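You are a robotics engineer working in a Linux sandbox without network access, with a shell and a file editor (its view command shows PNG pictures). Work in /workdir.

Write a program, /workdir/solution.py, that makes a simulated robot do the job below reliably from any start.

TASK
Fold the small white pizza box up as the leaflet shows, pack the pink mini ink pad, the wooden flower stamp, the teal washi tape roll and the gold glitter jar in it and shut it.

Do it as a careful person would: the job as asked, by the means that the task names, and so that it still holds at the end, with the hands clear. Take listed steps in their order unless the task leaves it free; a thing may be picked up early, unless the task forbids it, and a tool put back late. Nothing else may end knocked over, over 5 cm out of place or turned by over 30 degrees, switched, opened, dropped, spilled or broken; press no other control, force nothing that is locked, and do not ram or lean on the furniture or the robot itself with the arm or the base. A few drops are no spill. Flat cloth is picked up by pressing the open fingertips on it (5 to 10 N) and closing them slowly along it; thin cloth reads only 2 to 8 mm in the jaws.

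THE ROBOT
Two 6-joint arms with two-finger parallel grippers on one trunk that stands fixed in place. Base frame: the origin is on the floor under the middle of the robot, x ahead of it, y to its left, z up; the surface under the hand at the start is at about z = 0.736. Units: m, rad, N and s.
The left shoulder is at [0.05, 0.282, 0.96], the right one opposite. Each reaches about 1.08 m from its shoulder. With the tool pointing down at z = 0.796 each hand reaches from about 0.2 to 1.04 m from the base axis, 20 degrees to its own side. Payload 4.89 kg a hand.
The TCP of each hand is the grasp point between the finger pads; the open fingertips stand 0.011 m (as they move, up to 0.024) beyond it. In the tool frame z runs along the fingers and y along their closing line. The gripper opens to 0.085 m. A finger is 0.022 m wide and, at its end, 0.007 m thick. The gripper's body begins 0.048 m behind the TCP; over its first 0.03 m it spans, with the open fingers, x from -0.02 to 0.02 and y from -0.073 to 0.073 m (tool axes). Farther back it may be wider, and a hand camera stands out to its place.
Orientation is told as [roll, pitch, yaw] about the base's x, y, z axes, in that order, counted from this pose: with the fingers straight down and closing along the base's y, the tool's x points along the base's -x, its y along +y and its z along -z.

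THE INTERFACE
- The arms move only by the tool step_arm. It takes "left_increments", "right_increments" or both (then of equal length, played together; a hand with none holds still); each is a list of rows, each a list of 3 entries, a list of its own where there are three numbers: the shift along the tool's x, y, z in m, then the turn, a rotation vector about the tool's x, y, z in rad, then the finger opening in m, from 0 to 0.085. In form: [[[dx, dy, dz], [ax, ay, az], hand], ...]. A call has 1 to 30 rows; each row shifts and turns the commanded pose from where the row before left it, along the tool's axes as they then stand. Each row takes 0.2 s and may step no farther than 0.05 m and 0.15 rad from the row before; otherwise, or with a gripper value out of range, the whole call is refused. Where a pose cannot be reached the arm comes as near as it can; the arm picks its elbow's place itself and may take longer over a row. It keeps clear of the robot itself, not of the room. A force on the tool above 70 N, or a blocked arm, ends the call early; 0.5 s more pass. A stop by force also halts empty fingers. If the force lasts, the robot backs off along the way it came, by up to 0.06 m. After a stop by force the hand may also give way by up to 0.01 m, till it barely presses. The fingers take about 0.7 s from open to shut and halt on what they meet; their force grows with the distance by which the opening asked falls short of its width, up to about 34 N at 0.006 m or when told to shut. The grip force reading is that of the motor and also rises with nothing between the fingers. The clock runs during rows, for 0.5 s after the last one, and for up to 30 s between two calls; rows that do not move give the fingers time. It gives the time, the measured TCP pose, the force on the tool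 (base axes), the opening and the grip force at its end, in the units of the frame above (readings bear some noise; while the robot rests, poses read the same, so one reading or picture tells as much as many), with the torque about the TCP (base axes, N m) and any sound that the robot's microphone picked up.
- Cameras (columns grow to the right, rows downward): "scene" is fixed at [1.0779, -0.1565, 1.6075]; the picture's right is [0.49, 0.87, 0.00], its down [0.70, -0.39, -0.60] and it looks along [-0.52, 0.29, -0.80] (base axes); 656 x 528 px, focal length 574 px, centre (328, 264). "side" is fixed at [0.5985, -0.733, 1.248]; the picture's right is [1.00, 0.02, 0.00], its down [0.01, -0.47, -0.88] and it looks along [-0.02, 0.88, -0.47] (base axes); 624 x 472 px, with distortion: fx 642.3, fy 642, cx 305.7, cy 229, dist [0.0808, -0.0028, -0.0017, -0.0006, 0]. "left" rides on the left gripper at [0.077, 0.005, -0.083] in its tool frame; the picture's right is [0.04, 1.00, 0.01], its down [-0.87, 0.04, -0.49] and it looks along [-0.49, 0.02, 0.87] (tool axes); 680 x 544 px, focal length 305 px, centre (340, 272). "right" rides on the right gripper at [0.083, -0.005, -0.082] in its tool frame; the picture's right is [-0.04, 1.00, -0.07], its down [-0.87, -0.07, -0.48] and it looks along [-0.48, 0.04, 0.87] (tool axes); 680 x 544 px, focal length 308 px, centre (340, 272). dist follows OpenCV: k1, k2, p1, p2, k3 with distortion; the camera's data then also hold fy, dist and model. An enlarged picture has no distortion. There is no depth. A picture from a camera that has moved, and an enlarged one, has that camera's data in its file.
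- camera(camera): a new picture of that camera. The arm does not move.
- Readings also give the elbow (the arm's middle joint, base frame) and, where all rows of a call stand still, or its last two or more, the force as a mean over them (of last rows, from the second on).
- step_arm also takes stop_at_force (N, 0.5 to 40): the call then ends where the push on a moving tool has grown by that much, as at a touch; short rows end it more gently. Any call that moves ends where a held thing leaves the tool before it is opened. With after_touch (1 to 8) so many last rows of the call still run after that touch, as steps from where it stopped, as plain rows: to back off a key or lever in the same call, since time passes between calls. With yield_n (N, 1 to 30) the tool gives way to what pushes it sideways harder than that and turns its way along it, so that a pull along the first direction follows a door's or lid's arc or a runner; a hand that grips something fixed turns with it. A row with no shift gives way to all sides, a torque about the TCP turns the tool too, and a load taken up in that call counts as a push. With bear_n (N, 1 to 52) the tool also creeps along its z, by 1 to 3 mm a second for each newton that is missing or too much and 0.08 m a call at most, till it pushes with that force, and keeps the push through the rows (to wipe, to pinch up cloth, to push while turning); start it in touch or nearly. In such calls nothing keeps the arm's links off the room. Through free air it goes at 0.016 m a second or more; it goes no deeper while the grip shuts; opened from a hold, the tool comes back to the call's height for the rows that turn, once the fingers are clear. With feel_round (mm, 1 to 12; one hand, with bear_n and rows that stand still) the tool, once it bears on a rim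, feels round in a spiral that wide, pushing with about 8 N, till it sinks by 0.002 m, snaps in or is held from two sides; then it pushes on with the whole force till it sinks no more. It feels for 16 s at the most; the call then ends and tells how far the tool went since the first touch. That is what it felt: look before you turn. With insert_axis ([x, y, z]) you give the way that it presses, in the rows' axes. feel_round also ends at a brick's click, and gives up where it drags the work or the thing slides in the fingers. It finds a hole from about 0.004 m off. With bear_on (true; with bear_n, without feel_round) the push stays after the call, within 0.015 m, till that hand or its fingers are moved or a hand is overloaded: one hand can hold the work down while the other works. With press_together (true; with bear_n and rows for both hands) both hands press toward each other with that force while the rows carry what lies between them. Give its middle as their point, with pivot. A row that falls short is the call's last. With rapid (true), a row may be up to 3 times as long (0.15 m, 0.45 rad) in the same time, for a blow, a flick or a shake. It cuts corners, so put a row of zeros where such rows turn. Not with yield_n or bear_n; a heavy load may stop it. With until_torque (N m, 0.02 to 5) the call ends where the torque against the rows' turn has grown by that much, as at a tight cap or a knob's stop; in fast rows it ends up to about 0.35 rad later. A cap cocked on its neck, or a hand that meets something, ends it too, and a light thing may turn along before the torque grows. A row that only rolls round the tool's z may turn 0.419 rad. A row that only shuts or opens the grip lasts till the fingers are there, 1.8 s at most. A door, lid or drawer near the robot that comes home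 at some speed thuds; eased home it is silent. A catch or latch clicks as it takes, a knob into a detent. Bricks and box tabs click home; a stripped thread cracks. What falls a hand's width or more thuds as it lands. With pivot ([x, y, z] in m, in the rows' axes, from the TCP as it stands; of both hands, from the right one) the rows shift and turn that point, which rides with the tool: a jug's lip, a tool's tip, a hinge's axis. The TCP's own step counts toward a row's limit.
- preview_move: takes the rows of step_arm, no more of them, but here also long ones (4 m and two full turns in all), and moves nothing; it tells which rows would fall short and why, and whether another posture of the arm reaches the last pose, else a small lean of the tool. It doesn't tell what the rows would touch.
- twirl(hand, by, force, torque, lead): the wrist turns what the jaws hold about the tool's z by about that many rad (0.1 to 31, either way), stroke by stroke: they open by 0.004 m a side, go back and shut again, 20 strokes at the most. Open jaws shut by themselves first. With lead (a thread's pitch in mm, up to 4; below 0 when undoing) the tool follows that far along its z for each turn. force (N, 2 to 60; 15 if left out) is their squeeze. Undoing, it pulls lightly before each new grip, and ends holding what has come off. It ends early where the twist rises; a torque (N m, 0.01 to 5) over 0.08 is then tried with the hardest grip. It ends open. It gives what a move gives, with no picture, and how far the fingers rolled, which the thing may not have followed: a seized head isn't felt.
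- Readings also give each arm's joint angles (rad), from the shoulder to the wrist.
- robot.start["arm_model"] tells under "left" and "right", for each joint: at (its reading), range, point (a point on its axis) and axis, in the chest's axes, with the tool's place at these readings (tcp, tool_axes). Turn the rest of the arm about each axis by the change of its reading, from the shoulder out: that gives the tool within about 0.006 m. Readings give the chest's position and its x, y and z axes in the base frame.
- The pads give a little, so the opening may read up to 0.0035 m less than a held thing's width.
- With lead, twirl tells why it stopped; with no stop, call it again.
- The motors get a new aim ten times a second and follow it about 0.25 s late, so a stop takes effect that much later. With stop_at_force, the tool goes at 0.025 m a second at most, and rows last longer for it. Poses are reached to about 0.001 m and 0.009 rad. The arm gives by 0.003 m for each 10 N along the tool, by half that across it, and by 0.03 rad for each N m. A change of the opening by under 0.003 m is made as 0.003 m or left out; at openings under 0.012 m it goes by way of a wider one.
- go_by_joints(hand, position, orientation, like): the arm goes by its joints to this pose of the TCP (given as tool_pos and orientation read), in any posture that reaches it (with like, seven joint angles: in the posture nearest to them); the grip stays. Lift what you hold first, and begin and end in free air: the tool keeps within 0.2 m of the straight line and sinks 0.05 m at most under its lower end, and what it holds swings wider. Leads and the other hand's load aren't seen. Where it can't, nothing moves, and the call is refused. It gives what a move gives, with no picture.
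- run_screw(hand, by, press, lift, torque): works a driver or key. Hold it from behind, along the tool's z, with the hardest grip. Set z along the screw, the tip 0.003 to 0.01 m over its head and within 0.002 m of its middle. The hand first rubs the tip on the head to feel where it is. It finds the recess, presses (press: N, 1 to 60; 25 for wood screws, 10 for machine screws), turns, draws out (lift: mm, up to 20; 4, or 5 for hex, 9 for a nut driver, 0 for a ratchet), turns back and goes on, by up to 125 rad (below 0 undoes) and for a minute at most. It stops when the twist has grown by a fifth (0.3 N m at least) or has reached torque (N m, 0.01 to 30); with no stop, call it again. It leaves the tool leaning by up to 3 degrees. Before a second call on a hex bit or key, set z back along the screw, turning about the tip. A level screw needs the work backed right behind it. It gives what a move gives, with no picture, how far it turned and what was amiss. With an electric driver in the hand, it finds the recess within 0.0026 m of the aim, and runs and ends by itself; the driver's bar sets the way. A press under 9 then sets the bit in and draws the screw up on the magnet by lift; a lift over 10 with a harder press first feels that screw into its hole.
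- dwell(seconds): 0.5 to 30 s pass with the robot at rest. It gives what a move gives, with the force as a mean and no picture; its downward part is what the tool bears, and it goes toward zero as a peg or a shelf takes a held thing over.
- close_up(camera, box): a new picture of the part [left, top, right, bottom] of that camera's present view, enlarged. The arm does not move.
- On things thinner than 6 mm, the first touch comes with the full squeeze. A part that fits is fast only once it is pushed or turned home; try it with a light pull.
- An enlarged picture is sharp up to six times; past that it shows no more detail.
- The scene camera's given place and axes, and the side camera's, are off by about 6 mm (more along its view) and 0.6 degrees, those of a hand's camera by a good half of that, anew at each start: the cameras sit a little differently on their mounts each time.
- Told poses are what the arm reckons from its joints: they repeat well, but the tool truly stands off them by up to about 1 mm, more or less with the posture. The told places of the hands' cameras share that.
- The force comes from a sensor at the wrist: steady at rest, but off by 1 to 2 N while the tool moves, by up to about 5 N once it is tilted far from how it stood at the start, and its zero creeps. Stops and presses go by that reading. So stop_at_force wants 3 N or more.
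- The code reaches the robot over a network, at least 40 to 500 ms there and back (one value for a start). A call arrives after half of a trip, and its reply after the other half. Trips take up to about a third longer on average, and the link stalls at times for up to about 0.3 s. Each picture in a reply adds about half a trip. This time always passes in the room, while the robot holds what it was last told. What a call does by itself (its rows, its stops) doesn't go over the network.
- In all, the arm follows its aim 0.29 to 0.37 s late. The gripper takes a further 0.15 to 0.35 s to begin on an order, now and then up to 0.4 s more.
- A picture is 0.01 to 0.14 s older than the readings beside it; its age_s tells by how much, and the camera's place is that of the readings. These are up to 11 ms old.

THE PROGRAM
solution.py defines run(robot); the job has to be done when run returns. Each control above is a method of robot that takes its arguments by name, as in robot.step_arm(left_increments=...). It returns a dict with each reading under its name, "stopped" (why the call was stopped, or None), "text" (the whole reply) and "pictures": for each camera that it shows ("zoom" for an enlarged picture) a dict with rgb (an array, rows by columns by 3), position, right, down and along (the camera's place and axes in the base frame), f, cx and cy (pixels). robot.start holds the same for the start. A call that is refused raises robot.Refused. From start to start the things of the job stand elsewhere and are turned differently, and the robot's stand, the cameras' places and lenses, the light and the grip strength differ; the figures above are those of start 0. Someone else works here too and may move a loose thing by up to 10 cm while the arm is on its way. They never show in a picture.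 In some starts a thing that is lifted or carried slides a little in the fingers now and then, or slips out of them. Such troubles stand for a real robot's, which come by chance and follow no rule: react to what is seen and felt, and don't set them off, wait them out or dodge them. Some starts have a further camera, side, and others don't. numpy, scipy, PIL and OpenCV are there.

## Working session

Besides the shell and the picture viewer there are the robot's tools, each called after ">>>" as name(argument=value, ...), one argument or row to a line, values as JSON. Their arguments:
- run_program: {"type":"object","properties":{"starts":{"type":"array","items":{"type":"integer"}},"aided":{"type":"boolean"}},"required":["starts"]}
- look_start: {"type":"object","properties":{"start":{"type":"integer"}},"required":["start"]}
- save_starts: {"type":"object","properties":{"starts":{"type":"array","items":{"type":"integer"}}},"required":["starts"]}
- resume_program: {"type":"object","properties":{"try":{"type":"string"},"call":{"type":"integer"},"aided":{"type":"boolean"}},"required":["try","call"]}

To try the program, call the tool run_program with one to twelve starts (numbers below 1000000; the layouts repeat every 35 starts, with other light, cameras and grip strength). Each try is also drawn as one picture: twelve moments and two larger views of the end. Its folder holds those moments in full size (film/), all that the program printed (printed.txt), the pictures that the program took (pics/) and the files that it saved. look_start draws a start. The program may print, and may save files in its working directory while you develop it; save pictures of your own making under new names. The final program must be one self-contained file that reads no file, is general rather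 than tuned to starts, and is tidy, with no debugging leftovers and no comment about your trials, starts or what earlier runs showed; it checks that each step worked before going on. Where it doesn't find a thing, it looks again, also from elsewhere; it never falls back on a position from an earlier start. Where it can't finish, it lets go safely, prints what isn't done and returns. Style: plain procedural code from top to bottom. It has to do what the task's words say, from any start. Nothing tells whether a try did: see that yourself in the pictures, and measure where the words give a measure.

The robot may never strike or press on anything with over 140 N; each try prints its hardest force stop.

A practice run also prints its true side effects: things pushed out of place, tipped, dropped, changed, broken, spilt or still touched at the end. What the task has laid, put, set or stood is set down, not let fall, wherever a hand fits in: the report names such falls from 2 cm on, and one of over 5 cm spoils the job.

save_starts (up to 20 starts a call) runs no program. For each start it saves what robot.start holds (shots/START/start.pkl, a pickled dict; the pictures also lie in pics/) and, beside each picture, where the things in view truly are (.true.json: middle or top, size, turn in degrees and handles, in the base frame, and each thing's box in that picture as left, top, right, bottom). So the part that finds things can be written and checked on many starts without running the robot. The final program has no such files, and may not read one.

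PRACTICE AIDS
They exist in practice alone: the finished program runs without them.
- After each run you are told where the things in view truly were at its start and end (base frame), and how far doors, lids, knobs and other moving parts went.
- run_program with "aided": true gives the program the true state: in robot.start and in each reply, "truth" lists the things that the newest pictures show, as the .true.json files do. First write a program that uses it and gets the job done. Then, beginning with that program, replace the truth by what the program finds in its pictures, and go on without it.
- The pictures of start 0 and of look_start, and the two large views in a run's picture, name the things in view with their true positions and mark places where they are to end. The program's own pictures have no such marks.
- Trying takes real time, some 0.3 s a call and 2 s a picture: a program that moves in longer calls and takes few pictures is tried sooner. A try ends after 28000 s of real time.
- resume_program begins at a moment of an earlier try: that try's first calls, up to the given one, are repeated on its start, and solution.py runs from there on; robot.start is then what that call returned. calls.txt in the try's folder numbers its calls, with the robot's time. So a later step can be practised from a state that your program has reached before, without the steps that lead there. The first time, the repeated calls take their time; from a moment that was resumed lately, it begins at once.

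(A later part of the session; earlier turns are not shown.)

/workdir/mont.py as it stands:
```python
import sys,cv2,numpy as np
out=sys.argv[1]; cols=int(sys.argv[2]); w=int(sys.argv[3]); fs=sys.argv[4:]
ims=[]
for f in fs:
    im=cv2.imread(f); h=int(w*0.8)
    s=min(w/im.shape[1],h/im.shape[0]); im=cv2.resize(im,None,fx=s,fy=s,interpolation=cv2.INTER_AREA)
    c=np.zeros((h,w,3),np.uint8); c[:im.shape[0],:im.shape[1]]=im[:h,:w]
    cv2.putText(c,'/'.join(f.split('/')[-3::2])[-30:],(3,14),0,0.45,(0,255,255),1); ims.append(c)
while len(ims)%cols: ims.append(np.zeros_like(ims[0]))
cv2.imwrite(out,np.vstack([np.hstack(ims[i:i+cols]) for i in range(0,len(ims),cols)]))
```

```bash
cd /workdir && cat src/e_fold.py src/z_run.py && cat mk.py && cat dev/ed.py && cat lg.sh
```

```text
# ---------------------------------------------------------------- folding

LID_PANELS = ['back', 'lid', 'flap', *both('wing')]
FRONT_PANELS = ['front', 'top', 'inner']
FLAT_AFTER_SIDES = ['floor', *FRONT_PANELS, *LID_PANELS]
FLAT_AFTER_FRONT = ['floor', *LID_PANELS]
TRAY_PANELS = both('side', 'back ear')


def pad_pose(hand, crease, way, out, z, lean=0):
    """One finger's rubber pad faces a crease from beyond it, so far out and so high."""
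    jaw = 1 if abs(wrap(way - 10 * hand)) < 90 else -1
    return box_pose(np.r_[crease, z] + out * heading(way), 40, way + 90 * jaw, lean, 10 * jaw, (11, -20 * jaw))


def lift_edge(hand, crease, way, width, squeeze):
    """Presses a pad against the cut edge of a flat panel and takes it up by friction; tells if it came along."""
    def pad(out, z):
        return pad_pose(hand, crease, way, out, z)

    travel({hand: pad(width + 6, 7)})
    free = reading(hand, 'ft_force')
    move(hand, pad(width + 5, 0.6), pad(width - squeeze, 0.6), step=3, wait=2)
    move(hand, *[pad(width * cos(a) - squeeze, 0.9 + 0.92 * width * sin(a)) for a in range(4, 53, 4)], step=10, wait=1)
    felt = length(reading(hand, 'ft_force') - free) > 4
    move(hand, pad(width + 10, 32), pad(width + 10, 55), step=15)
    return felt


def fold_over(hand, crease, way, width, angle, seconds):
    """Folds a lifted panel well past upright and keeps it there, for it springs back by about half."""
    def pad(out, z):
        return pad_pose(hand, crease, way, out, z, 8)

    def arc(a):
        return pad((width - 7) * cos(a) + 1.5 * sin(a), 1.5 + (width - 7) * sin(a) - 1.5 * cos(a))

    travel({hand: pad(width + 7, 5)})
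    move(hand, pad(0.88 * width, 5), pad(0.66 * width, 0.4 * width), *map(arc, np.linspace(60, angle, 8)), step=6)
    call('dwell', seconds=seconds)
    move(hand, *map(arc, np.linspace(angle, 50, 6)), pad(30, 60), step=10)


def fold_panel(name, hand, crease, way, width, angle, rest, holder, firm):
    """Lifts a panel and folds it over to the angle, until it rests about where it should."""
    folds = state['folds']
    for attempt in range(7):
        with suppress(Blocked):
            hold_down(-hand, *holder)
            if folds[name] < 17:
                folds[name] = 28 * lift_edge(hand, crease, way, width, 17 + attempt / 2)
            else:
                fold_over(hand, crease, way, width, angle, 12 if rest > 70 else 0.5)
                folds[name] = rest
        look([panel for panel in firm if panel != name], [name], y=min(crease[1], 230))
        if folds[name] >= rest - 3 - attempt:
            return
    raise Unfinished('a panel of the box does not stay folded')


def sweep_ear(side, end, start, angle):
    """Swings the ear at the front (-1) or back (+1) end of a side wall inward with the shut fingers."""
    tilt = min(state['folds']['side', side], 88)
    up_wall, off_wall = np.array([side * cos(tilt), 0, sin(tilt)]), np.array([-side * sin(tilt), 0, cos(tilt)])
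    along_wall, corner = np.array([0, end, 0]), np.array([76.5 * side, 78.2 * end, 1.5])

    def finger(a, height=13):
        point = (corner + height * up_wall + 30 * (along_wall * cos(a) + off_wall * sin(a))
                 - 13.5 * (off_wall * cos(a) - along_wall * sin(a)))
        return box_pose(point, 0, inward(side), 12)

    travel({side: finger(start)})
    move(side, *map(finger, np.linspace(start, angle, 17)), step=10, wait=2)
    move(side, *map(finger, (125, 95, 65)), finger(60, 65), step=15)


def nudge_side(side, x):
    def finger(x, z):
        return box_pose((x * side, 0, z), 0, inward(side), 12, spot=(-11, 0))

    travel({side: finger(100, 28)})
    move(side, finger(x, 28), step=6, wait=8)
    move(side, finger(95, 28), finger(95, 70), step=20)


def fold_ears(side):
    folds, ears = state['folds'], {-1: ('front ear', side), 1: ('back ear', side)}
    for attempt in range(4):
        with suppress(Blocked):
            hold_down(-side, -30 * side, 0, gap=50)
            for end, ear in ears.items():
                if folds[ear] < 70:
                    sweep_ear(side, end, max(folds[ear], 0) - 32, 156 + 4 * attempt)
                    folds[ear] = 80
            nudge_side(side, 75.5 - 1.5 * attempt)
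        look(FLAT_AFTER_SIDES, [('side', side), *ears.values()])
        if folds['side', side] >= 80 - attempt and min(folds[ear] for ear in ears.values()) >= 70 - 4 * attempt:
            return
    raise Unfinished('an ear does not stay folded in')


def on_inner_wall(front, top, inner, along, off):
    """The y and z of a point so far along the inner wall and so far off its outer face."""
    point = np.array([-81.6, 1.5])
    for angle, width in ((front, 39.1), (front + top, 6.6), (front + top + inner, along)):
        point = point + width * np.array([-cos(angle), sin(angle)])
    return point - off * np.array([sin(angle), cos(angle)])


def rolling_finger(y, z, gap=0, roll=0):
    return box_pose((0, y, z), gap, inward(RIGHT), roll=roll, spot=(0, -gap / 2))


def raise_front_wall():
    """Gets under the lifted inner wall and pushes the front wall up by it."""
    travel({RIGHT: rolling_finger(-182, 5)})
    move(RIGHT, *[rolling_finger(y, z) for y, z in ((-171, 5), (-164, 16), (-156.7, 22), (-148, 24), (-140, 25))],
         step=4, wait=1)
    rising = [on_inner_wall(front, 14, inner, along, 8) - (5, 7.5)
              for front, inner, along in ((12, 72, 25), (35, 70, 27), (60, 70, 28), (72, 73, 28), (77, 81, 28))]
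    move(RIGHT, *[rolling_finger(*point) for point in rising], rolling_finger(*rising[-1], 0, 5), step=5, wait=1)
    for gap in (13, 20, 28):
        move(RIGHT, rolling_finger(*rising[-1], gap, 5), step=2, wait=1)


def catch_front_wall():
    """Stands a front wall that has sprung half open up again with the rear finger."""
    travel({RIGHT: rolling_finger(-50, 48, 75, -20)})
    move(RIGHT, rolling_finger(-30, 54, 75, -20), rolling_finger(-16, 62, 75, -20), step=4)
    for gap in (65, 55, 46, 38, 32):
        move(RIGHT, rolling_finger(-86.5 + gap * cos(20), 37 + gap * sin(20), gap, -20), step=4, wait=1)


def roll_inner_wall():
    """With the jaws astride the front wall, turns the inner wall down over the ears."""
    for a, roll, back in ((0, -15, 3), (15, -20, 3), (30, -20, 2.5), (42, -15, 1.5), (52, -10, 0), (62, -5, 0),
                          (71, 0, 0)):
        y, z = -80.5 + 24 * cos(a) + 1.5 * sin(a) + a / 18, 46 - 26 * sin(a) + 1.5 * cos(a) - a / 18
        move(RIGHT, rolling_finger(y - back, z, (y + 84) / cos(roll), roll), step=3, wait=2)


def lock_front_wall():
    """Squeezes the double wall while the other hand bears on its top, until the tabs click into their slots."""
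    clicks = state['clicks']
    move(RIGHT, box_pose((0, -75, 10), 24, inward(RIGHT)), step=3, wait=1)
    move(RIGHT, box_pose((0, -78.2, 11), 0, inward(RIGHT)), wait=4)
    above, pressed = (box_pose((-58, -77, z), 0, inward(LEFT), 30, spot=(11, 0)) for z in (50, 34))
    travel({LEFT: above})
    move(LEFT, pressed, step=2, wait=1)
    for _ in range(6):
        set_gap(RIGHT, 12.5)
        if state['clicks'] >= clicks + 2:
            break
        set_gap(RIGHT, 0)
    move(LEFT, raised(above, 75))
    set_gap(RIGHT, 40)


def fold_front():
    folds, clicks = state['folds'], state['clicks']
    for attempt in range(7):
        with suppress(Blocked):
            hold_down(LEFT, -5, 40, depth=16)
            if folds['inner'] < 15:
                folds['inner'] = 26 * lift_edge(RIGHT, (0, -122.7), -90, 41.3, 18 + attempt / 2)
            else:
                (catch_front_wall if folds['front'] else raise_front_wall)()
                folds.update(front=52, top=33, inner=73)
                roll_inner_wall()
                lock_front_wall()
        if state['clicks'] > clicks:
            folds.update(front=89.5, top=80, inner=99)
            look(LID_PANELS, both('side', 'back ear'))
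            return
        look([*FLAT_AFTER_FRONT, *both('side', 'back ear')], [] if folds['front'] else ['inner'], y=-110)
    raise Unfinished('the front wall is not locked')


def tray_finger(angle, radius, below, roll):
    """The rear finger's pad meets the tilted tray's front edge, with its tip so far below that."""
    point = 0, 81.6 - radius * cos(angle) + below * sin(roll), 2 + radius * sin(angle) - below * cos(roll)
    return box_pose(point, 70, inward(RIGHT), roll=-roll, spot=(0, 35))


def fold_back_wall():
    """With the lid held down, stands the tray on its back wall; the box then lies on its lid."""
    folds = state['folds']
    for _ in range(4):
        bent = max(folds['back'], folds['floor'])
        with suppress(Blocked):
            hold_down(LEFT, -10, 205, height=170)
            if bent < 15:
                travel({RIGHT: tray_finger(0, 177, -4, 10)})
                move(RIGHT, tray_finger(0, 160, -4, 10), step=4, wait=1)
                move(RIGHT, *[tray_finger(a, 160 + a / 25, -4, 10) for a in range(5, 56, 5)], step=20, wait=5)
                move(RIGHT, tray_finger(35, 163, -4, 10), tray_finger(22, 167, -4, 10), step=12)
                move(RIGHT, tray_finger(20, 185, 0, 30), step=12)
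            else:
                travel({RIGHT: tray_finger(bent, 185, 0, 30)}, 170)
            start = max(bent, 20) - 5
            move(RIGHT, tray_finger(start, 185, 18, 30), tray_finger(start, 165, 18, 30), step=8)
            arc = [tray_finger(a, 165, 18, np.interp(a, [40, 80], [30, 10])) for a in np.linspace(start, 99, 18)]
            move(RIGHT, *arc, step=20)
            call('dwell', seconds=20)
            move(RIGHT, *arc[:2:-1], tray_finger(35, 190, 18, 30), tray_finger(48, 200, 0, 10), step=20)
        folds.update(floor=42, back=0)
        views = views_of_box(150, 185)
        if fit_box(views, state['box'], LID_PANELS)[2] < 0.62:
            folds.update(floor=0, back=25)
            look(TRAY_PANELS, ['back'], y=60)
        else:
            look(LID_PANELS, ['floor'], y=150)
        if folds['floor'] > 34:
            return
    raise Unfinished('the back wall does not stay folded')


def tip_back():
    """Lays the tray back on its floor."""
    def finger(a):
        point = 20, 81.6 - 110 * cos(a) + 6 * sin(a), 1.5 + 110 * sin(a) + 6 * cos(a)
        return box_pose(point, 0, inward(RIGHT), 27, spot=(11, 0))

    travel({RIGHT: finger(65)}, 160)
    move(RIGHT, *map(finger, range(60, -1, -5)), step=8)
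    state['folds'].update(floor=0, back=state['folds']['floor'])
    look([*TRAY_PANELS, *LID_PANELS], y=60)


def fold_box():
    turn_blank()
    for side in (RIGHT, LEFT):
        fold_panel(('side', side), side, (76.5 * side, 0), 90 - 90 * side, 39.5, 154, 85, (-50 * side, 0, 70),
                   FLAT_AFTER_SIDES)
    for side in HANDS:
        fold_ears(side)
    make_room_for('front', FLAT_AFTER_SIDES)
    fold_front()
    make_room_for('lid', LID_PANELS)
    fold_back_wall()
    firm = ['floor', *TRAY_PANELS, *LID_PANELS]
    for side in (RIGHT, LEFT):
        fold_panel(('wing', side), side, (72.35 * side, 185), 90 - 90 * side, 31.15, 168, 93, (-30 * side, 195, 70),
                   firm)
    fold_panel('flap', LEFT, (-15, 273.7), 90, 30.8, 115, 55, (20, 190, 0, 16), firm)
    tip_back()
    make_room_for('packing', firm)


# ---------------------------------------------------------------- the job

def begin(robot):
    state.update(robot=robot, reading=robot.start, clicks=0, carrying=False, box=np.array([0, 0, 740.0, -90]),
                 folds=dict.fromkeys(PANELS, 0.0), mounts={hand: np.zeros(6) for hand in HANDS})
    state['aims'] = {hand: (*measured(hand), OPEN) for hand in HANDS}


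def run(robot):
    begin(robot)
    find_blank()
    fold_box()
# python3 mk.py [final | RUNDIRPREFIX STAGE] ; optional env X=dev/extra.py appended
import sys,glob,zlib,base64,pickle,os
src=''.join(open(f).read() for f in sorted(glob.glob('src/*.py')))
if sys.argv[1:]!=['final']:
    res='_RESUME=None\n'
    if len(sys.argv)>2:
        f=glob.glob(f'runs/{sys.argv[1]}*/state_{sys.argv[2]}.pkl'); f=min(f,key=len); raw=open(f,'rb').read(); print(f,'call',pickle.loads(raw)['n'])
        res=f'import pickle,zlib,base64\n_RESUME=pickle.loads(zlib.decompress(base64.b64decode({base64.b64encode(zlib.compress(raw))!r})))\n'
    src+=res+open('dev/shim.py').read()+(open(os.environ['X']).read() if os.environ.get('X') else '')
open('solution.py','w').write(src); compile(src,'s','exec')
import re,glob
def sub(a,b,count=1):
    hits=[f for f in sorted(glob.glob('/workdir/src/*.py')) if a in open(f).read()]
    n=sum(open(f).read().count(a) for f in hits)
    assert n==count or (count==0 and n), (n,a)
    for f in hits:
        s=open(f).read(); open(f,'w').write(s.replace(a,b))
def put(name,code=''):
    """replace a top-level function"""
    for f in sorted(glob.glob('/workdir/src/*.py')):
        s=open(f).read(); m=re.search(r'^def '+name+r'\(.*?(?=^\S|\Z)',s,re.S|re.M)
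        if m: open(f,'w').write(s[:m.start()]+(code.strip('\n')+'\n\n\n' if code else '')+s[m.end():]); return
    raise KeyError(name)
#!/bin/bash
# lg.sh run [from-stage]
for d in runs/$1*; do echo "## $d"; sed -n "/== stage ${2:-1} /,\$p" $d/log.txt | grep -v 'held thing' | sed 's/np.float64//g;s/array//g;s/  */ /g' | cut -c1-${W:-170}; done
```

```bash
cd /workdir && cat dev/shim.py dev/off.py; cat z.sh; ls runs | tail -8; ls runs/046_start3; nproc
```

```text
# ---- dev shim
import pickle as _pk, time as _tm
np.set_printoptions(precision=1, suppress=True, linewidth=200)
_D = {'n': 0, 'T': {}, 'views': [], 'fresh': set(), 'k': 0}
_AB = {'left side':('side',-1),'right side':('side',1),'left back ear':('back ear',-1),'right back ear':('back ear',1),'left front ear':('front ear',-1),'right front ear':('front ear',1),'back wall':'back','front wall':'front','wall top':'top','inner wall':'inner','lid':'lid','lid flap':'flap','left lid wing':('wing',-1),'right lid wing':('wing',1)}
_SH = dict(zip(_AB.values(),'LS RS LBE RBE LFE RFE BW FW WT IW LID FLAP LW RW'.split()),floor='FLOOR')
def log(*a): print(f"[{_D['n']} {state['reading']['time']:.0f}s]", *a, file=open('log.txt', 'a'))
def _tr(): return ' '.join(f"{_SH[v]}{_D['T'][n]['now']:.0f}" for n, v in _AB.items() if n in _D['fresh'] and abs(_D['T'][n]['now']) > 2)
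def _err():
    b = _D['T'].get('box'); return '' if not b else f"true {to_box(1000*np.array(b['centre']))-(0,81.6-81.6*cos(b['tilt']),81.6*sin(b['tilt']))} y{b['yaw']:.0f} t{b['tilt']}"
_call0 = call
def call(control, **kw):
    _D['n'] += 1; r = _call0(control, **kw)
    if control != 'camera' or _D.get('last') != 'camera': _D['fresh'] = set()
    _D['last'] = control
    for t in r.get('truth') or []:
        n = t['name'].replace('small white pizza ', '').replace('box ', ''); _D['T'][n] = t; _D['fresh'].add(n)
    ex = [l for l in r['text'].split('\n') if l and not l.startswith(('time', 'left', 'right', 'chest', 'stops so'))]
    if ex and control != 'camera': log('>>', str(ex)[:220])
    if control in ('step_arm', 'dwell'):
        print(_D['n'], *[f"{HANDS[h][0]}{to_box(fingertip(h))} F{reading(h,'ft_force')@turn(UP,state['box'][3])} g{1000*reading(h,'grip_width'):.1f}" for h in HANDS if f'{HANDS[h]}_increments' in kw], _tr(), _err(), file=open('trace.txt', 'a'))
    return r
_mv0 = make_view
def make_view(hand, picture, tcp, axes, gap):
    v = _mv0(hand, picture, tcp, axes, gap)
    _D['views'].append(dict(n=_D['n'], hand=hand, tool=(tcp, axes, gap), pic={k: x for k, x in picture.items() if k != 'rgb'}, T={k: _D['T'][k] for k in _D['T']}, box=state['box'].copy(), folds=dict(state['folds']), mounts=dict(state['mounts'])))
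    _pk.dump(_D['views'], open('views.pkl', 'wb')); return v
_look0 = look
def look(firm, unsure=(), *a, **k):
    b = state['box'].copy(); v = _look0(firm, unsure, *a, **k)
    log('look d', (state['box'] - b)[[0, 1, 3]], f"q{rim_match(v, state['box'], state['folds'], firm):.2f}", *[f"{_SH[n]}={state['folds'][n]:.0f}" for n in unsure], '|', _tr(), _err()); return v
def _wrap(name):
    f = globals()[name]
    def g(*a, **k):
        if name in _STAGES:
            _D['k'] += 1
            if _RESUME and _D['k'] < _RESUME['k']: return
            _pk.dump(dict(k=_D['k'], n=_D['n'], state={x: (y.astype(np.float16) if x == 'room' else y) for x, y in state.items() if x not in ('robot', 'reading')}), open(f"state_{_D['k']}.pkl", 'wb'))
            log('== stage', _D['k'], name, str(a)[:24], state['box'])
        r = f(*a, **k)
        if name not in _STAGES: log(name, str(r)[:150] if name != 'search_box' else (r[0], r[2]))
        return r
    globals()[name] = g
_STAGES = 'find_blank turn_blank make_room_for fold_panel fold_ears fold_front fold_back_wall crease_lid_panel tip_back pack_things shut_box'.split()
for _n in _STAGES + ['working_pose', 'search_box']:
    if _n in globals(): _wrap(_n)
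_begin0 = begin
def begin(robot):
    if 'left_tool_pos' not in robot.start: robot.start.update(robot.dwell(seconds=0.5)); _D['n'] += 1
    _begin0(robot)
    if _RESUME:
        state.update(_RESUME['state']); _D['n'] += _RESUME['n']
        if 'room' in state: state['room'] = state['room'].astype(float)
import pickle,glob,time,sys
for f in sorted(glob.glob('/workdir/src/*.py')): exec(compile(open(f).read(),f,'exec'))
np.set_printoptions(precision=2,suppress=True,linewidth=200)
def reset():
    state.update(mounts={LEFT:np.zeros(6),RIGHT:np.zeros(6)},folds={n:0.0 for n in PANELS},box=np.array([0,0,740.,0]))
def survey_data(s):
    reset(); d=pickle.load(open(f'/workdir/runs/042_start{s}/survey.pkl','rb'))
    V=[make_view(LEFT if p['hand']=='left' else RIGHT,p,p['tool'][0]*1000,p['tool'][1],85) for p in d['pics']]
    return V,np.r_[d['o']*1000,d['yaw']],d['T']
def draw(view,pose,folds,names,k=2):
    im=cv2.resize(view['rgb'][:,:,::-1].astype(np.uint8),None,fx=k,fy=k); fr=panel_frames(pose,folds)
    for n in names:
        _,px,o,_=rim_in_view(view,fr,n)
        for p,q in zip(px,o): cv2.line(im,tuple(np.round((p+.5)*k-.5).astype(int)),tuple(np.round((p+.5+2*q)*k-.5).astype(int)),(0,0,255),1)
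    return im
def montage(ims,cols,f='/workdir/tmp/a.png'):
    h=max(i.shape[0] for i in ims); w=max(i.shape[1] for i in ims)
    ims=[np.pad(i,((0,h-i.shape[0]),(0,w-i.shape[1]),(0,0))) for i in ims]
    while len(ims)%cols: ims.append(ims[0]*0)
    cv2.imwrite(f,np.vstack([np.hstack(ims[i:i+cols]) for i in range(0,len(ims),cols)]))
_AB = {'left side':('side',-1),'right side':('side',1),'left back ear':('back ear',-1),'right back ear':('back ear',1),'left front ear':('front ear',-1),'right front ear':('front ear',1),'back wall':'back','front wall':'front','wall top':'top','inner wall':'inner','lid':'lid','lid flap':'flap','left lid wing':('wing',-1),'right lid wing':('wing',1)}
def run_views(run):
    d=min(glob.glob(f'/workdir/runs/{run}*'),key=len); recs=pickle.load(open(d+'/views.pkl','rb'))
    files=sorted(f for f in glob.glob(d+'/pics/*.png') if '/000_' not in f and f.endswith(('left.png','right.png')))[-len(recs):]
    out={}
    for r,f in zip(recs,files): r['file']=f; out[r['n']]=r
    return out
def load(R,*ns):
    reset(); r=R[ns[-1]]; state.update(box=r['box'].copy(),folds=dict(r['folds']),mounts=dict(r['mounts']))
    V=[make_view(R[n]['hand'],{**R[n]['pic'],'rgb':cv2.imread(R[n]['file'])[:,:,::-1]},*R[n]['tool']) for n in ns]
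    T=r['T']; return V,np.r_[1000*np.array(T['box']['centre'][:2]),r['box'][2],T['box']['yaw']],{**dict.fromkeys(PANELS,0.),**{v:T[k]['now'] for k,v in _AB.items() if k in T}}
#!/bin/bash
d=${3:-$(ls -d runs/* | tail -1)}
python3 mont.py tmp/a.png ${1:-4} ${2:-450} $(ls $d/pics/*.png | grep -v /000_ | grep -v -e side.png -e scene.png)
044_start22
045_start22
045_start3
045_start31
046_start13
046_start22
046_start3
046_start31
calls.txt
film
film.png
log.txt
pics
printed.txt
solution.py
state_1.pkl
state_10.pkl
state_11.pkl
state_12.pkl
state_13.pkl
state_14.pkl
state_15.pkl
state_2.pkl
state_3.pkl
state_4.pkl
state_5.pkl
state_6.pkl
state_7.pkl
state_8.pkl
state_9.pkl
trace.txt
views.pkl
2
```

```bash
cd /workdir && cat dev/e20.py dev/e21.py | head -120; sed -n 36,44p runs/046_start3/trace.txt; sed -n 140,148p runs/046_start3/trace.txt
```

```text
def run(robot):
    begin(robot); S['only']=['BW','LID','FLAP','LW','RW']; dwell(.5); refit()
    hold('right',20,190,180,g=0.0,press=16)
    mv('left',at((-60,300,70),TR(0),0.04))
    crease('left',(-15,273.7),90,30.8,-1,115,.5,pre=18); up('left',70); up('right',70); refit()
    mark('flap')
    mv('right',at((100,-50,90),TR(180),0.06))
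    hold('left',-10,190,0,g=0.0,press=12)
    tray_lift(); up('left',200); cam('scene'); rep('up'); mark('tray')
    R=TR(180,30); h='right'
    mv(h,[at((30,-10,190),R,0.0)])
    mv(h,[at((30,81.6-110*cs(a)[0]+6*cs(a)[1],1.5+110*cs(a)[1]+6*cs(a)[0]),R,0.0,(11,0,0)) for a in range(60,-1,-10)],v=0.02,wait=1); cam('scene'); refit(); rep('tipped',h)
    R=TR(180,35); up('right',80)
    mv('right',[at((45,-78.2,80),R,0.04),at((45,-78.2,22),R,0.04)],v=0.02); mv('right',(None,None,0.0),wait=3); refit(); rep('pinch','right')
    h='left'; g=0.08
    B=lambda y,z,roll=0: at((-15,y,z),TR(0,15,roll),g,(0,g*500,0))
    mv(h,[B(265,200,-10),B(265,80,-10)])
    C=lambda a: B(*(np.array(lidpt(a,153,2))-[0,22]),-10)
    mv(h,[C(a) for a in range(35,91,5)],v=0.02,wait=1); cam('scene'); rep(90,h,'right')
    A=lambda a,r=131,roll=0: B(*lidpt(a,r,1.5),roll)
    mv(h,[A(a,roll=-10) for a in range(95,136,5)],v=0.02,wait=1); cam('scene'); rep(135,h,'right'); zoom('side',W(0,0,60),0.15)
    mv('right',(None,None,0.022),wait=3); mv('right',[at((70,-78,58),R,0.022),at((170,-90,90),R,0.022)],v=0.015); rep('off',h)
    mark('half')
    mv(h,[A(a,roll=-10) for a in range(140,163,5)],v=0.02,wait=1); cam('scene'); rep(160,h); zoom('side',W(0,0,40),0.13)
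    mv('right',[at((170,130,70),R,0.0),at((20,125,60),R,0.0),at((-5,115,28),R,0.0)]); mv('right',at((-5,94,28),R,0.0),v=0.006,wait=1); rep('back',h,'right'); zoom('side',W(0,0,40),0.13)
    mark('back')
def run(robot):
    begin(robot); S['only']=['BW','LID','FLAP','LW','RW','IW']
    h='left'; g=0.08
    def A(yf,phi,roll):
        yr=yf+80*cs(roll)[0]
        return at((-12,yr,45+(81.6-yr)*np.tan(np.radians(phi))),TR(0,15,roll),g,(0,g*500,0))
    for a in [(-110,20,8),(-94,18,8),(-80,17,8),(-70,17,8),(-60,17,8),(-62,12,6),(-66,8,3),(-80,7,0),(-100,4,-5),(-120,0,-8)]:
        mv(h,A(*a),v=0.004,wait=1); rep(a,h,'right')
    cam('left')
    mv('right',at((100,130,70),TR(180,35),0.0),v=0.01)
    mv(h,A(-120,15,-8),v=0.004); up(h,150); mv('right',at((250,0,150),TR(180,0),0.0)); zoom('side',W(0,0,40),0.13); zoom('scene',W(0,0,40),0.13); rep('end')
    dwell(30); zoom('side',W(0,0,40),0.13); rep('end')
48 l[-40.1   0.7   7.4] F[ 1.6 -1.2 34.1] g72.0  true [0.  0.1 2.6] y-86 t0
49 r[104.8  10.6  80.7] F[0.1 0.1 0.3] g40.7  true [0.  0.1 2.6] y-86 t0
50 r[102.4  10.8   9.8] F[ 0.1 -0.   0.7] g40.7  true [0.  0.1 2.6] y-86 t0
51 r[88.  11.7  4.2] F[28.7  1.2  5.9] g43.3  true [-5.   0.4  2.6] y-86 t0
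52 r[67.9 11.7 38.2] F[14.8 -0.7 16.2] g41.6 RS60 true [-5.   0.4  2.6] y-86 t0
53 r[106.3  10.6  57.8] F[ 0.3 -0.  -0.2] g40.3 RS27 true [-5.   0.4  2.6] y-86 t0
54 l[-40.8  -0.4  83.5] F[ 0.6  0.4 -0.4] g68.9 r[105.9  10.5  92.8] F[ 0.2  0.2 -0.2] g40.3 RS27 true [-4.   0.3  2.6] y-86 t0
55 l[-87.7   0.3 180.8] F[ 0.6  0.7 -0.4] g85.3 r[ 85.1   0.1 174.6] F[0.9 0.5 0.3] g84.8 RS27 true [-4.   0.3  2.6] y-86 t0
56 RS27 true [-4.   0.3  2.6] y-86 t0
168 r[  -0.2 -142.    24.6] F[-0.2 -3.3  2.5] g0.0 LS86 RS86 LBE81 RBE80 LFE80 RFE79 FW3 WT11 IW74 true [0.7 0.6 2.6] y-86 t0
169 r[ -0.2 -67.9  51.6] F[ 0.6 -0.9  5.7] g0.0 LS83 RS83 LBE81 RBE80 LFE89 RFE89 FW87 WT10 IW74 true [0.8 1.6 2.6] y-86 t0
170 r[ -0.1 -73.8  52.3] F[1.2 0.  5.6] g12.8 LS83 RS83 LBE81 RBE80 LFE89 RFE89 FW88 WT11 IW74 true [0.8 1.6 2.6] y-86 t0
171 r[ -0.1 -77.   52.8] F[1.5 0.4 5. ] g19.9 LS83 RS83 LBE81 RBE80 LFE89 RFE89 FW88 WT10 IW74 true [0.8 1.6 2.6] y-86 t0
172 r[ -0.2 -81.3  52.6] F[-0.8  0.8  5.3] g27.9 LS83 RS82 LBE81 RBE80 LFE89 RFE89 FW88 WT10 IW74 true [0.8 1.6 2.6] y-86 t0
173 r[ -0.1 -72.3  45. ] F[ 1.9 -1.4  5.8] g28.3 LS83 RS82 LBE81 RBE80 LFE91 RFE91 FW91 WT12 IW77 true [0.8 1.6 2.6] y-86 t0
174 r[ -0.4 -72.6  37.4] F[ 1.5 -0.7  8.1] g28.8 LS83 RS82 LBE81 RBE80 LFE91 RFE91 FW91 WT12 IW100 true [0.8 1.6 2.6] y-86 t0
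175 r[ -0.5 -71.9  29.1] F[0.2 0.6 5.6] g28.3 LS83 RS82 LBE80 RBE80 LFE91 RFE91 FW91 WT11 IW114 true [0.8 1.6 2.6] y-86 t0
176 r[ -0.8 -71.8  26.8] F[-0.4  1.7  7.8] g25.6 LS83 RS83 LBE80 RBE80 LFE90 RFE90 FW90 WT12 IW121 true [0.8 1.6 2.6] y-86 t0
```

```bash
cd /workdir && grep -n -i 'force\|stop' runs/046_start3/log.txt | head; sed -n 38,42p runs/046_start3/calls.txt | cut -c1-200; sed -n 143,147p runs/046_start3/calls.txt | cut -c1-200; grep -E '^(3[5-9]|4[0-3]|14[2-7]) ' runs/046_start3/trace.txt | cut -c1-200; cat runs/046_start3/printed.txt | tail; grep -E ' l\[.*F\[[^]]* [3-9][0-9]\.[0-9 ]\]' runs/046_start3/trace.txt | cut -c1-80
```

```text
7:[40 84s] >> ['stopped in row 12 (left hand): the force on the tool passed its limit at 70 N (the readings are from after the stop); the commanded pose is now the measured one']
9:[54 117s] >> ['stopped in row 3 (left hand): the held thing left the tool; the commanded pose is now the measured one']
11:[67 161s] >> ['stopped in row 3 (left hand): the held thing left the tool; the commanded pose is now the measured one']
14:[80 193s] >> ['stopped in row 3 (right hand): the held thing left the tool; the commanded pose is now the measured one']
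16:[94 239s] >> ['stopped in row 3 (right hand): the held thing left the tool; the commanded pose is now the measured one']
19:[114 290s] >> ['stopped in row 3 (right hand): the held thing left the tool; the commanded pose is now the measured one']
22:[134 340s] >> ['stopped in row 3 (left hand): the held thing left the tool; the commanded pose is now the measured one']
26:[145 363s] >> ['stopped in row 13 (left hand): the force on the tool passed its limit at 70 N (the readings are from after the stop); the commanded pose is now the measured one']
35:[223 555s] >> ['stopped in row 3 (left hand): the held thing left the tool; the commanded pose is now the measured one']
37:[237 600s] >> ['stopped in row 3 (left hand): the held thing left the tool; the commanded pose is now the measured one']
38 77.7 s step_arm
39 80.8 s step_arm
40 83.8 s step_arm
41 88.2 s step_arm
42 89.2 s step_arm
143 356.5 s step_arm
144 359.6 s step_arm
145 362.7 s step_arm
146 365.7 s step_arm
147 366.7 s step_arm
35 l[-43.    0.7  79.5] F[ 0.3  0.8 -0.2] g70.3  true [ 0.6 -0.2  2.6] y-86 t0
36 l[-40.8   0.6  13.2] F[ 0.6  0.8 -0.2] g70.3  true [ 0.6 -0.2  2.6] y-86 t0
37 l[-40.5   1.2   7. ] F[ 1.5 -1.2 36.4] g72.0  true [ 0.6 -0.2  2.6] y-86 t0
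38 r[105.1   9.6  81.5] F[0.2 0.4 0.5] g39.9  true [ 0.6 -0.2  2.6] y-86 t0
39 r[102.3  11.2  10.8] F[0.3 0.2 0.3] g39.9  true [ 0.6 -0.2  2.6] y-86 t0
40 r[89.1 11.9  4.2] F[-0.5 -1.   2.5] g39.9  true [-7.4  0.4  2.6] y-86 t0
41 l[-87.5  -1.1 178.7] F[ 0.4  0.9 -0.2] g85.3 r[ 85.4   0.5 174.7] F[ 0.5  0.5 -0.1] g85.3  true [-7.4  0.4  2.6] y-86 t0
42 l[-89.5   0.1 185.2] F[ 0.2  0.9 -0.3] g85.3 r[ 90.7   0.5 184.8] F[0.6 0.5 0.1] g85.3  true [-7.4  0.4  2.6] y-86 t0
43  true [-7.4  0.4  2.6] y-86 t0
142 l[ 5.3 40.8  7.6] F[-1.1 -8.5 47.2] g0.0 LS86 RS87 LBE81 RBE80 LFE80 RFE79 true [0.5 0.1 2.6] y-86 t0
143 r[ -11.6 -152.7   81.2] F[0.2 0.2 0.4] g40.3 LS86 RS87 LBE81 RBE80 LFE80 RFE79 true [0.6 1.1 2.6] y-86 t0
144 r[ -11.  -150.7   10.9] F[-0.1  0.3  0.9] g40.3 LS86 RS87 LBE81 RBE80 LFE80 RFE79 true [0.6 1.1 2.6] y-86 t0
145 r[ -10.9 -135.2    4.4] F[ 0.1 -0.   1.1] g40.3 LS86 RS86 LBE81 RBE80 LFE80 RFE79 true [ 1.2 10.1  2.6] y-86 t0
146 l[-65.9 -77.9 172.8] F[-0.   1.  -0.3] g85.3 r[  83.8 -109.7  174.9] F[0.4 0.6 0.5] g85.3 LS86 RS86 LBE81 RBE80 LFE80 RFE79 true [ 1.2 10.1  2.6] y-86 t0
147 l[-71.1 -78.9 185.3] F[ 0.5  0.8 -0.4] g85.3 r[  90.4 -110.3  185.1] F[0.5 0.7 0.8] g85.3 LS86 RS86 LBE81 RBE80 LFE80 RFE79 true [ 1.2 10.1  2.6] y-86 t0
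37 l[-40.5   1.2   7. ] F[ 1.5 -1.2 36.4] g72.0  true [ 0.6 -0.2  2.6] y-86 t0
48 l[-40.1   0.7   7.4] F[ 1.6 -1.2 34.1] g72.0  true [0.  0.1 2.6] y-86 t0
61 l[-40.4   1.    7.1] F[ 1.5 -1.5 34.2] g72.0 RS27 true [0.1 0.1 2.6] y-86 t0
142 l[ 5.3 40.8  7.6] F[-1.1 -8.5 47.2] g0.0 LS86 RS87 LBE81 RBE80 LFE80 RFE79 t
153 l[ 5.4 39.9  7.6] F[-1.  -8.2 44.4] g0.0 LS86 RS86 LBE81 RBE80 LFE80 RFE79 t
165 l[ 4.8 40.2  7.7] F[-0.9 -7.1 44.6] g0.0 LS86 RS86 LBE81 RBE80 LFE80 RFE79 t
184 l[-48.8 -76.4  49.8] F[-1.5 -5.8 36.8] g0.0 LS87 RS87 LBE80 RBE80 LFE90 RFE9
```

```bash
cd /workdir && for r in 046_start22 046_start31 046_start3; do echo $r; awk '{print}' runs/$r/trace.txt | grep -E 'g4[1-5]\.[0-9] ' | cut -c1-70 | head -40;  grep -E ' [lr]\[.*F\[[^]]* [2-9][0-9]\.[0-9 ]\] g(7|0|5)' runs/$r/trace.txt | cut -c1-60 | head -12; done; sed -n 1,30p runs/046_start3/trace.txt | cut -c1-140
```

```text
046_start22
54 r[88.  12.4  4.4] F[20.7  2.1  2.7] g43.2  true [-4.2  0.1  2.1] y-
55 r[69.4 12.4 37.5] F[12.8  1.2 10.9] g42.2 RS58 true [-5.2  0.2  2.1
67 r[30.8 10.6 28. ] F[ 7.6 -2.9  9.8] g41.6 RS140 RBE-10 RFE-10 true 
80 l[-85.3  12.    4.6] F[-18.6   2.8   0.4] g43.2 RS85 RBE-8 RFE-8 tr
81 l[-68.   11.9  36.5] F[-13.7  -0.5   8.5] g42.2 LS56 RS85 RBE-8 RFE
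93 l[-32.1  10.4  26.4] F[-7.7 -3.3 11. ] g41.3 LS140 RS85 LBE-10 RBE-
146 r[ -12.7 -135.1    4.1] F[ -1.3 -21.3   4.9] g43.6 LS86 RS85 LBE79
147 r[ -12.6 -113.7   38.9] F[-0.3 -9.6 11.8] g41.9 LS86 RS85 LBE79 RB
223 r[ 75.7 196.8   4.6] F[20.4 -0.3  2.2] g43.2 LS88 RS88 LBE83 RBE83
224 r[ 58.7 197.1  32. ] F[11.1  2.   8.6] g41.9 LS88 RS88 LBE83 RBE83
249 l[-75.5 197.7   4.6] F[-21.7   1.7   1.2] g42.9 LS88 RS88 LBE83 RB
250 l[-58.6 197.5  31.1] F[-12.4   1.7   8.4] g41.6 LS88 RS88 LBE83 RB
275 l[ -4.8 278.6   8.1] F[-1.  30.9  2.8] g43.9 LS88 RS88 LBE83 RBE83
276 l[ -4.5 260.5  33.4] F[-4.1 10.  12.5] g41.3 LS88 RS88 LBE83 RBE83
51 l[-39.8   0.6   6.8] F[ 2.6 -2.9 27.4] g73.3  true [-0.2 
64 l[-39.8   1.1   6.7] F[ 0.4 -2.1 27.3] g73.6 RS27 true [ 
77 r[39.7  1.2  6.9] F[-0.1 -3.5 24.1] g72.9 RS85 RBE-8 RFE-
90 r[39.7 -0.   7.1] F[ 0.2 -2.4 22.1] g72.3 LS25 RS85 RBE-8
103 r[20.   0.4  7.7] F[ 0.5 -2.3 22.2] g51.5 LS86 RS85 LBE-
123 l[-20.4   1.    7.5] F[-1.  -2.4 27.3] g52.1 LS86 RS85 L
143 l[ 4.8 39.7  7.7] F[-1.2 -9.8 38.2] g0.0 LS86 RS85 LBE79
156 l[ 4.8 40.5  7.7] F[-1.5 -7.2 36.6] g0.0 LS86 RS85 LBE79
175 l[-48.5 -76.6  49.5] F[-0.2 -6.3 27.3] g0.0 LS87 RS87 LB
199 l[  0.2 205.2   8. ] F[-1.2 -7.  24.4] g0.0 RS88 LBE79 R
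220 l[-20.6 195.8   7. ] F[-0.7 -2.6 21.2] g72.3 LS88 RS88 L
233 l[-19.8 196.1   7.1] F[-0.7 -2.8 21.2] g72.3 LS88 RS88 L
046_start31
66 r[88.9 12.3  3.7] F[23.1  3.4  1.5] g43.2  true [-4.6  1.4  0.6] y-
67 r[69.1 12.5 37.2] F[12.2 -0.6 10.5] g42.0 RS60 true [-4.6  1.4  0.6
79 r[31.2  9.9 27.2] F[ 7.7 -2.3  9.2] g41.6 RS139 RBE-8 RFE-8 true [-
92 l[-86.4  12.3   4. ] F[-19.1   3.    1.3] g42.4 RS84 RBE-5 RFE-5 tr
93 l[-68.8  12.3  36.5] F[-12.7  -1.    9.4] g42.0 LS57 RS84 RBE-5 RFE
169 r[ -12.2 -134.9    3.1] F[ -0.9 -20.1   3.3] g42.8 LS85 RS84 LBE81
170 r[ -12.3 -113.2   38.3] F[-0.7 -8.7 10.8] g41.6 LS85 RS84 LBE81 RB
63 l[-39.6   0.5   6.6] F[-1.5 -3.3 23.4] g72.0  true [0.4 0
76 l[-40.3   0.5   6.7] F[ 1.9 -3.5 26.3] g72.0 RS28 true [0
89 r[40.   0.6  6.7] F[ 2.3 -1.5 21. ] g72.0 RS84 RBE-5 RFE-
102 r[40.2  0.7  6.5] F[ 1.7 -1.9 20.4] g72.0 LS26 RS84 RBE-
115 r[20.4  0.8  6.8] F[ 3.2 -3.5 22.2] g51.6 LS85 RS84 LBE-
136 l[-19.   -0.2   7. ] F[-0.8 -2.8 25.9] g52.0 LS85 RS84 L
166 l[ 5.2 40.   7.5] F[-1.1 -9.6 34.2] g0.0 LS85 RS84 LBE81
179 l[ 4.6 40.3  7.4] F[-0.7 -9.2 33.6] g0.0 LS85 RS84 LBE81
198 l[-49.2 -76.9  49.3] F[ 0.3 -5.  24.6] g0.0 LS87 RS87 LB
222 l[  0.4 206.3   7.6] F[-0.4 -6.5 23. ] g0.0 RS88 LBE80 R
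243 l[ -0.2 204.8   7.6] F[-0.2 -6.3 22.8] g0.0 RS88 LBE82 R
256 l[  0.6 205.5   7.5] F[-0.8 -6.1 23.2] g0.0 RS88 LBE82 R
046_start3
51 r[88.  11.7  4.2] F[28.7  1.2  5.9] g43.3  true [-5.   0.4  2.6] y-
52 r[67.9 11.7 38.2] F[14.8 -0.7 16.2] g41.6 RS60 true [-5.   0.4  2.6
64 r[31.6  9.9 26.7] F[ 9.3 -2.7 11.2] g41.2 RS141 RBE-13 RFE-13 true 
77 l[-86.1  11.9   4.5] F[-23.3   2.4   3.1] g42.4 RS86 RBE-11 RFE-12 
78 l[-68.5  11.8  36.8] F[-14.6   0.8  12.4] g41.6 LS56 RS86 RBE-11 RF
156 r[ -11.3 -135.6    3.9] F[ -0.3 -24.3   4.1] g43.3 LS86 RS86 LBE81
157 r[ -11.2 -114.6   38.1] F[  3.8 -10.8  14.3] g42.0 LS86 RS86 LBE81
220 r[ 76.8 197.4   4.2] F[26.2  1.4  4.1] g43.3 LS88 RS88 LBE83 RBE83
221 r[ 59.7 197.3  32. ] F[13.1 -1.3 12.7] g41.6 LS88 RS88 LBE83 RBE83
247 l[-75.4 197.9   4.4] F[-26.1   0.    2.5] g43.7 LS88 RS88 LBE83 RB
248 l[-58.8 198.   31.8] F[-12.9   0.1  12.9] g42.0 LS88 RS88 LBE83 RB
273 l[ -4.5 280.1   8.6] F[ 0.4 30.3  2.4] g44.1 LS88 RS88 LBE83 RBE83
274 l[ -4.4 261.1  33.5] F[-3.2  9.  14. ] g41.6 LS88 RS88 LBE83 RBE83
37 l[-40.5   1.2   7. ] F[ 1.5 -1.2 36.4] g72.0  true [ 0.6 
48 l[-40.1   0.7   7.4] F[ 1.6 -1.2 34.1] g72.0  true [0.  0
61 l[-40.4   1.    7.1] F[ 1.5 -1.5 34.2] g72.0 RS27 true [0
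74 r[40.   0.4  7.3] F[ 1.5 -3.5 28.7] g71.6 RS86 RBE-11 RFE
88 r[40.4  0.   7.1] F[ 1.4 -1.8 28.8] g71.6 LS25 RS86 RBE-1
101 r[20.2  0.9  7.3] F[ 2.4 -2.5 28.4] g50.4 LS86 RS86 LBE-
142 l[ 5.3 40.8  7.6] F[-1.1 -8.5 47.2] g0.0 LS86 RS87 LBE81
153 l[ 5.4 39.9  7.6] F[-1.  -8.2 44.4] g0.0 LS86 RS86 LBE81
165 l[ 4.8 40.2  7.7] F[-0.9 -7.1 44.6] g0.0 LS86 RS86 LBE81
184 l[-48.8 -76.4  49.8] F[-1.5 -5.8 36.8] g0.0 LS87 RS87 LB
195 l[  0.8 205.2   7.9] F[-0.1 -5.9 29.4] g0.0 RS89 LBE80 R
217 l[-19.7 195.7   7.3] F[ 2.6 -1.9 28.6] g72.0 LS88 RS88 L
1 l[-249.8  509.7  330.3] F[-0.  -0.1 -0.4] g85.3 r[249.9 509.7 330.2] F[ 0.2 -0.7 -0.5] g85.3  true [-110.  398.    2.] y-98 t0
2  true [-110.  398.    2.] y-98 t0
5 l[-250.4  599.9  329.9] F[ 0.3 -0.4  0.1] g85.3 r[250.7 600.  330.1] F[-0.  -0.4  0.3] g85.3  true [-110.  398.    2.] y-98 t0
6  true [-110.  398.    2.] y-98 t0
9 l[-250.4  784.4  329.5] F[ 0.5 -0.   0.5] g85.3 r[250.  785.  329.7] F[ 0.2 -0.2  0.6] g85.3  true [-110.  398.    2.] y-98 t0
10  true [-110.  398.    2.] y-98 t0
13 l[  3.1  28.8 311.8] F[-0.   0.8 -0.4] g0.0 r[394.4 162.4 299.9] F[-0.1  0.5  0.2] g85.3  true [3.8 1.5 3.7] y-98 t0
14 l[ 8.2 27.1 23.1] F[-0.1  0.6 -0.2] g0.0 r[394.4 162.4 299.9] F[-0.2  0.3  0.2] g85.3  true [3.8 1.5 3.7] y-98 t0
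15 l[ 8.4 27.3 20.2] F[-0.   0.9 -0.1] g0.0  true [3.8 1.5 3.7] y-98 t0
16 l[ 8.2 27.1 17.2] F[-0.2  0.9 -0.2] g0.0  true [3.8 1.5 3.7] y-98 t0
17 l[ 8.1 26.8 13.9] F[0.2 1.  0.2] g0.0  true [3.8 1.5 3.7] y-98 t0
18 l[ 8.3 27.3 10.9] F[ 0.2  0.8 -0.5] g0.0  true [3.8 1.5 3.7] y-98 t0
19 l[ 8.2 27.   9.4] F[-0.1  0.1  4.2] g0.0  true [3.8 1.5 3.7] y-98 t0
20 l[ 8.2 27.1  9.1] F[-1.3 -0.6 13.7] g0.0  true [3.8 1.5 3.7] y-98 t0
21 l[-85.   29.3 171.5] F[-0.   1.  -0.5] g85.3 r[ 90.6  29.5 185. ] F[0.9 0.5 0.3] g85.3  true [3.8 1.5 2.6] y-98 t0
22 l[-90.4  29.9 184.9] F[ 0.5  1.  -0.6] g85.3 r[ 90.6  29.5 185.1] F[0.9 0.5 0.4] g85.3  true [3.8 1.5 2.6] y-98 t0
23  true [3.8 1.5 2.6] y-98 t0
26 l[ -87.  -144.6  104. ] F[ 0.1 -0.2 -0.5] g0.0 r[107.2 138.4 103.6] F[ 0.3 -0.6  0.2] g0.0  true [0.5 0.2 2.6] y-98 t0
27 l[ -86.7 -144.3    8.3] F[ 0.3 -0.1  0. ] g0.0 r[107.  138.2   8.6] F[0.1 0.1 0.5] g0.0  true [0.5 0.2 2.6] y-98 t0
28 l[ -86.8 -144.     1. ] F[0.1 0.1 0.1] g0.0 r[107.5 138.3   2.7] F[0.  1.1 3. ] g0.0  true [0.5 0.2 2.6] y-98 t0
29 l[ -45.2 -138.     0.7] F[-0.1  0.1 -0.3] g0.0 r[ 73.  168.4   2.7] F[ 1.9 -2.6  6.3] g0.0  true [ 7.1 17.3  2.6] y-86 t0
30 l[ -48.4 -142.3    3. ] F[-0.3  0.1  0. ] g0.0 r[ 81.3 175.2   2.9] F[-0.1 -0.7  0.1] g0.0  true [ 8.8 19.6  2.6] y-86 t0
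31 l[-84.9  30.6 173.6] F[ 0.3  0.9 -0.4] g85.3 r[ 84.5  29.1 173.4] F[0.8 0.7 0.2] g85.3  true [3.7 1.8 2.6] y-86 t0
32  true [3.7 1.8 2.6] y-86 t0
35 l[-43.    0.7  79.5] F[ 0.3  0.8 -0.2] g70.3  true [ 0.6 -0.2  2.6] y-86 t0
36 l[-40.8   0.6  13.2] F[ 0.6  0.8 -0.2] g70.3  true [ 0.6 -0.2  2.6] y-86 t0
37 l[-40.5   1.2   7. ] F[ 1.5 -1.2 36.4] g72.0  true [ 0.6 -0.2  2.6] y-86 t0
38 r[105.1   9.6  81.5] F[0.2 0.4 0.5] g39.9  true [ 0.6 -0.2  2.6] y-86 t0
39 r[102.3  11.2  10.8] F[0.3 0.2 0.3] g39.9  true [ 0.6 -0.2  2.6] y-86 t0
40 r[89.1 11.9  4.2] F[-0.5 -1.   2.5] g39.9  true [-7.4  0.4  2.6] y-86 t0
```

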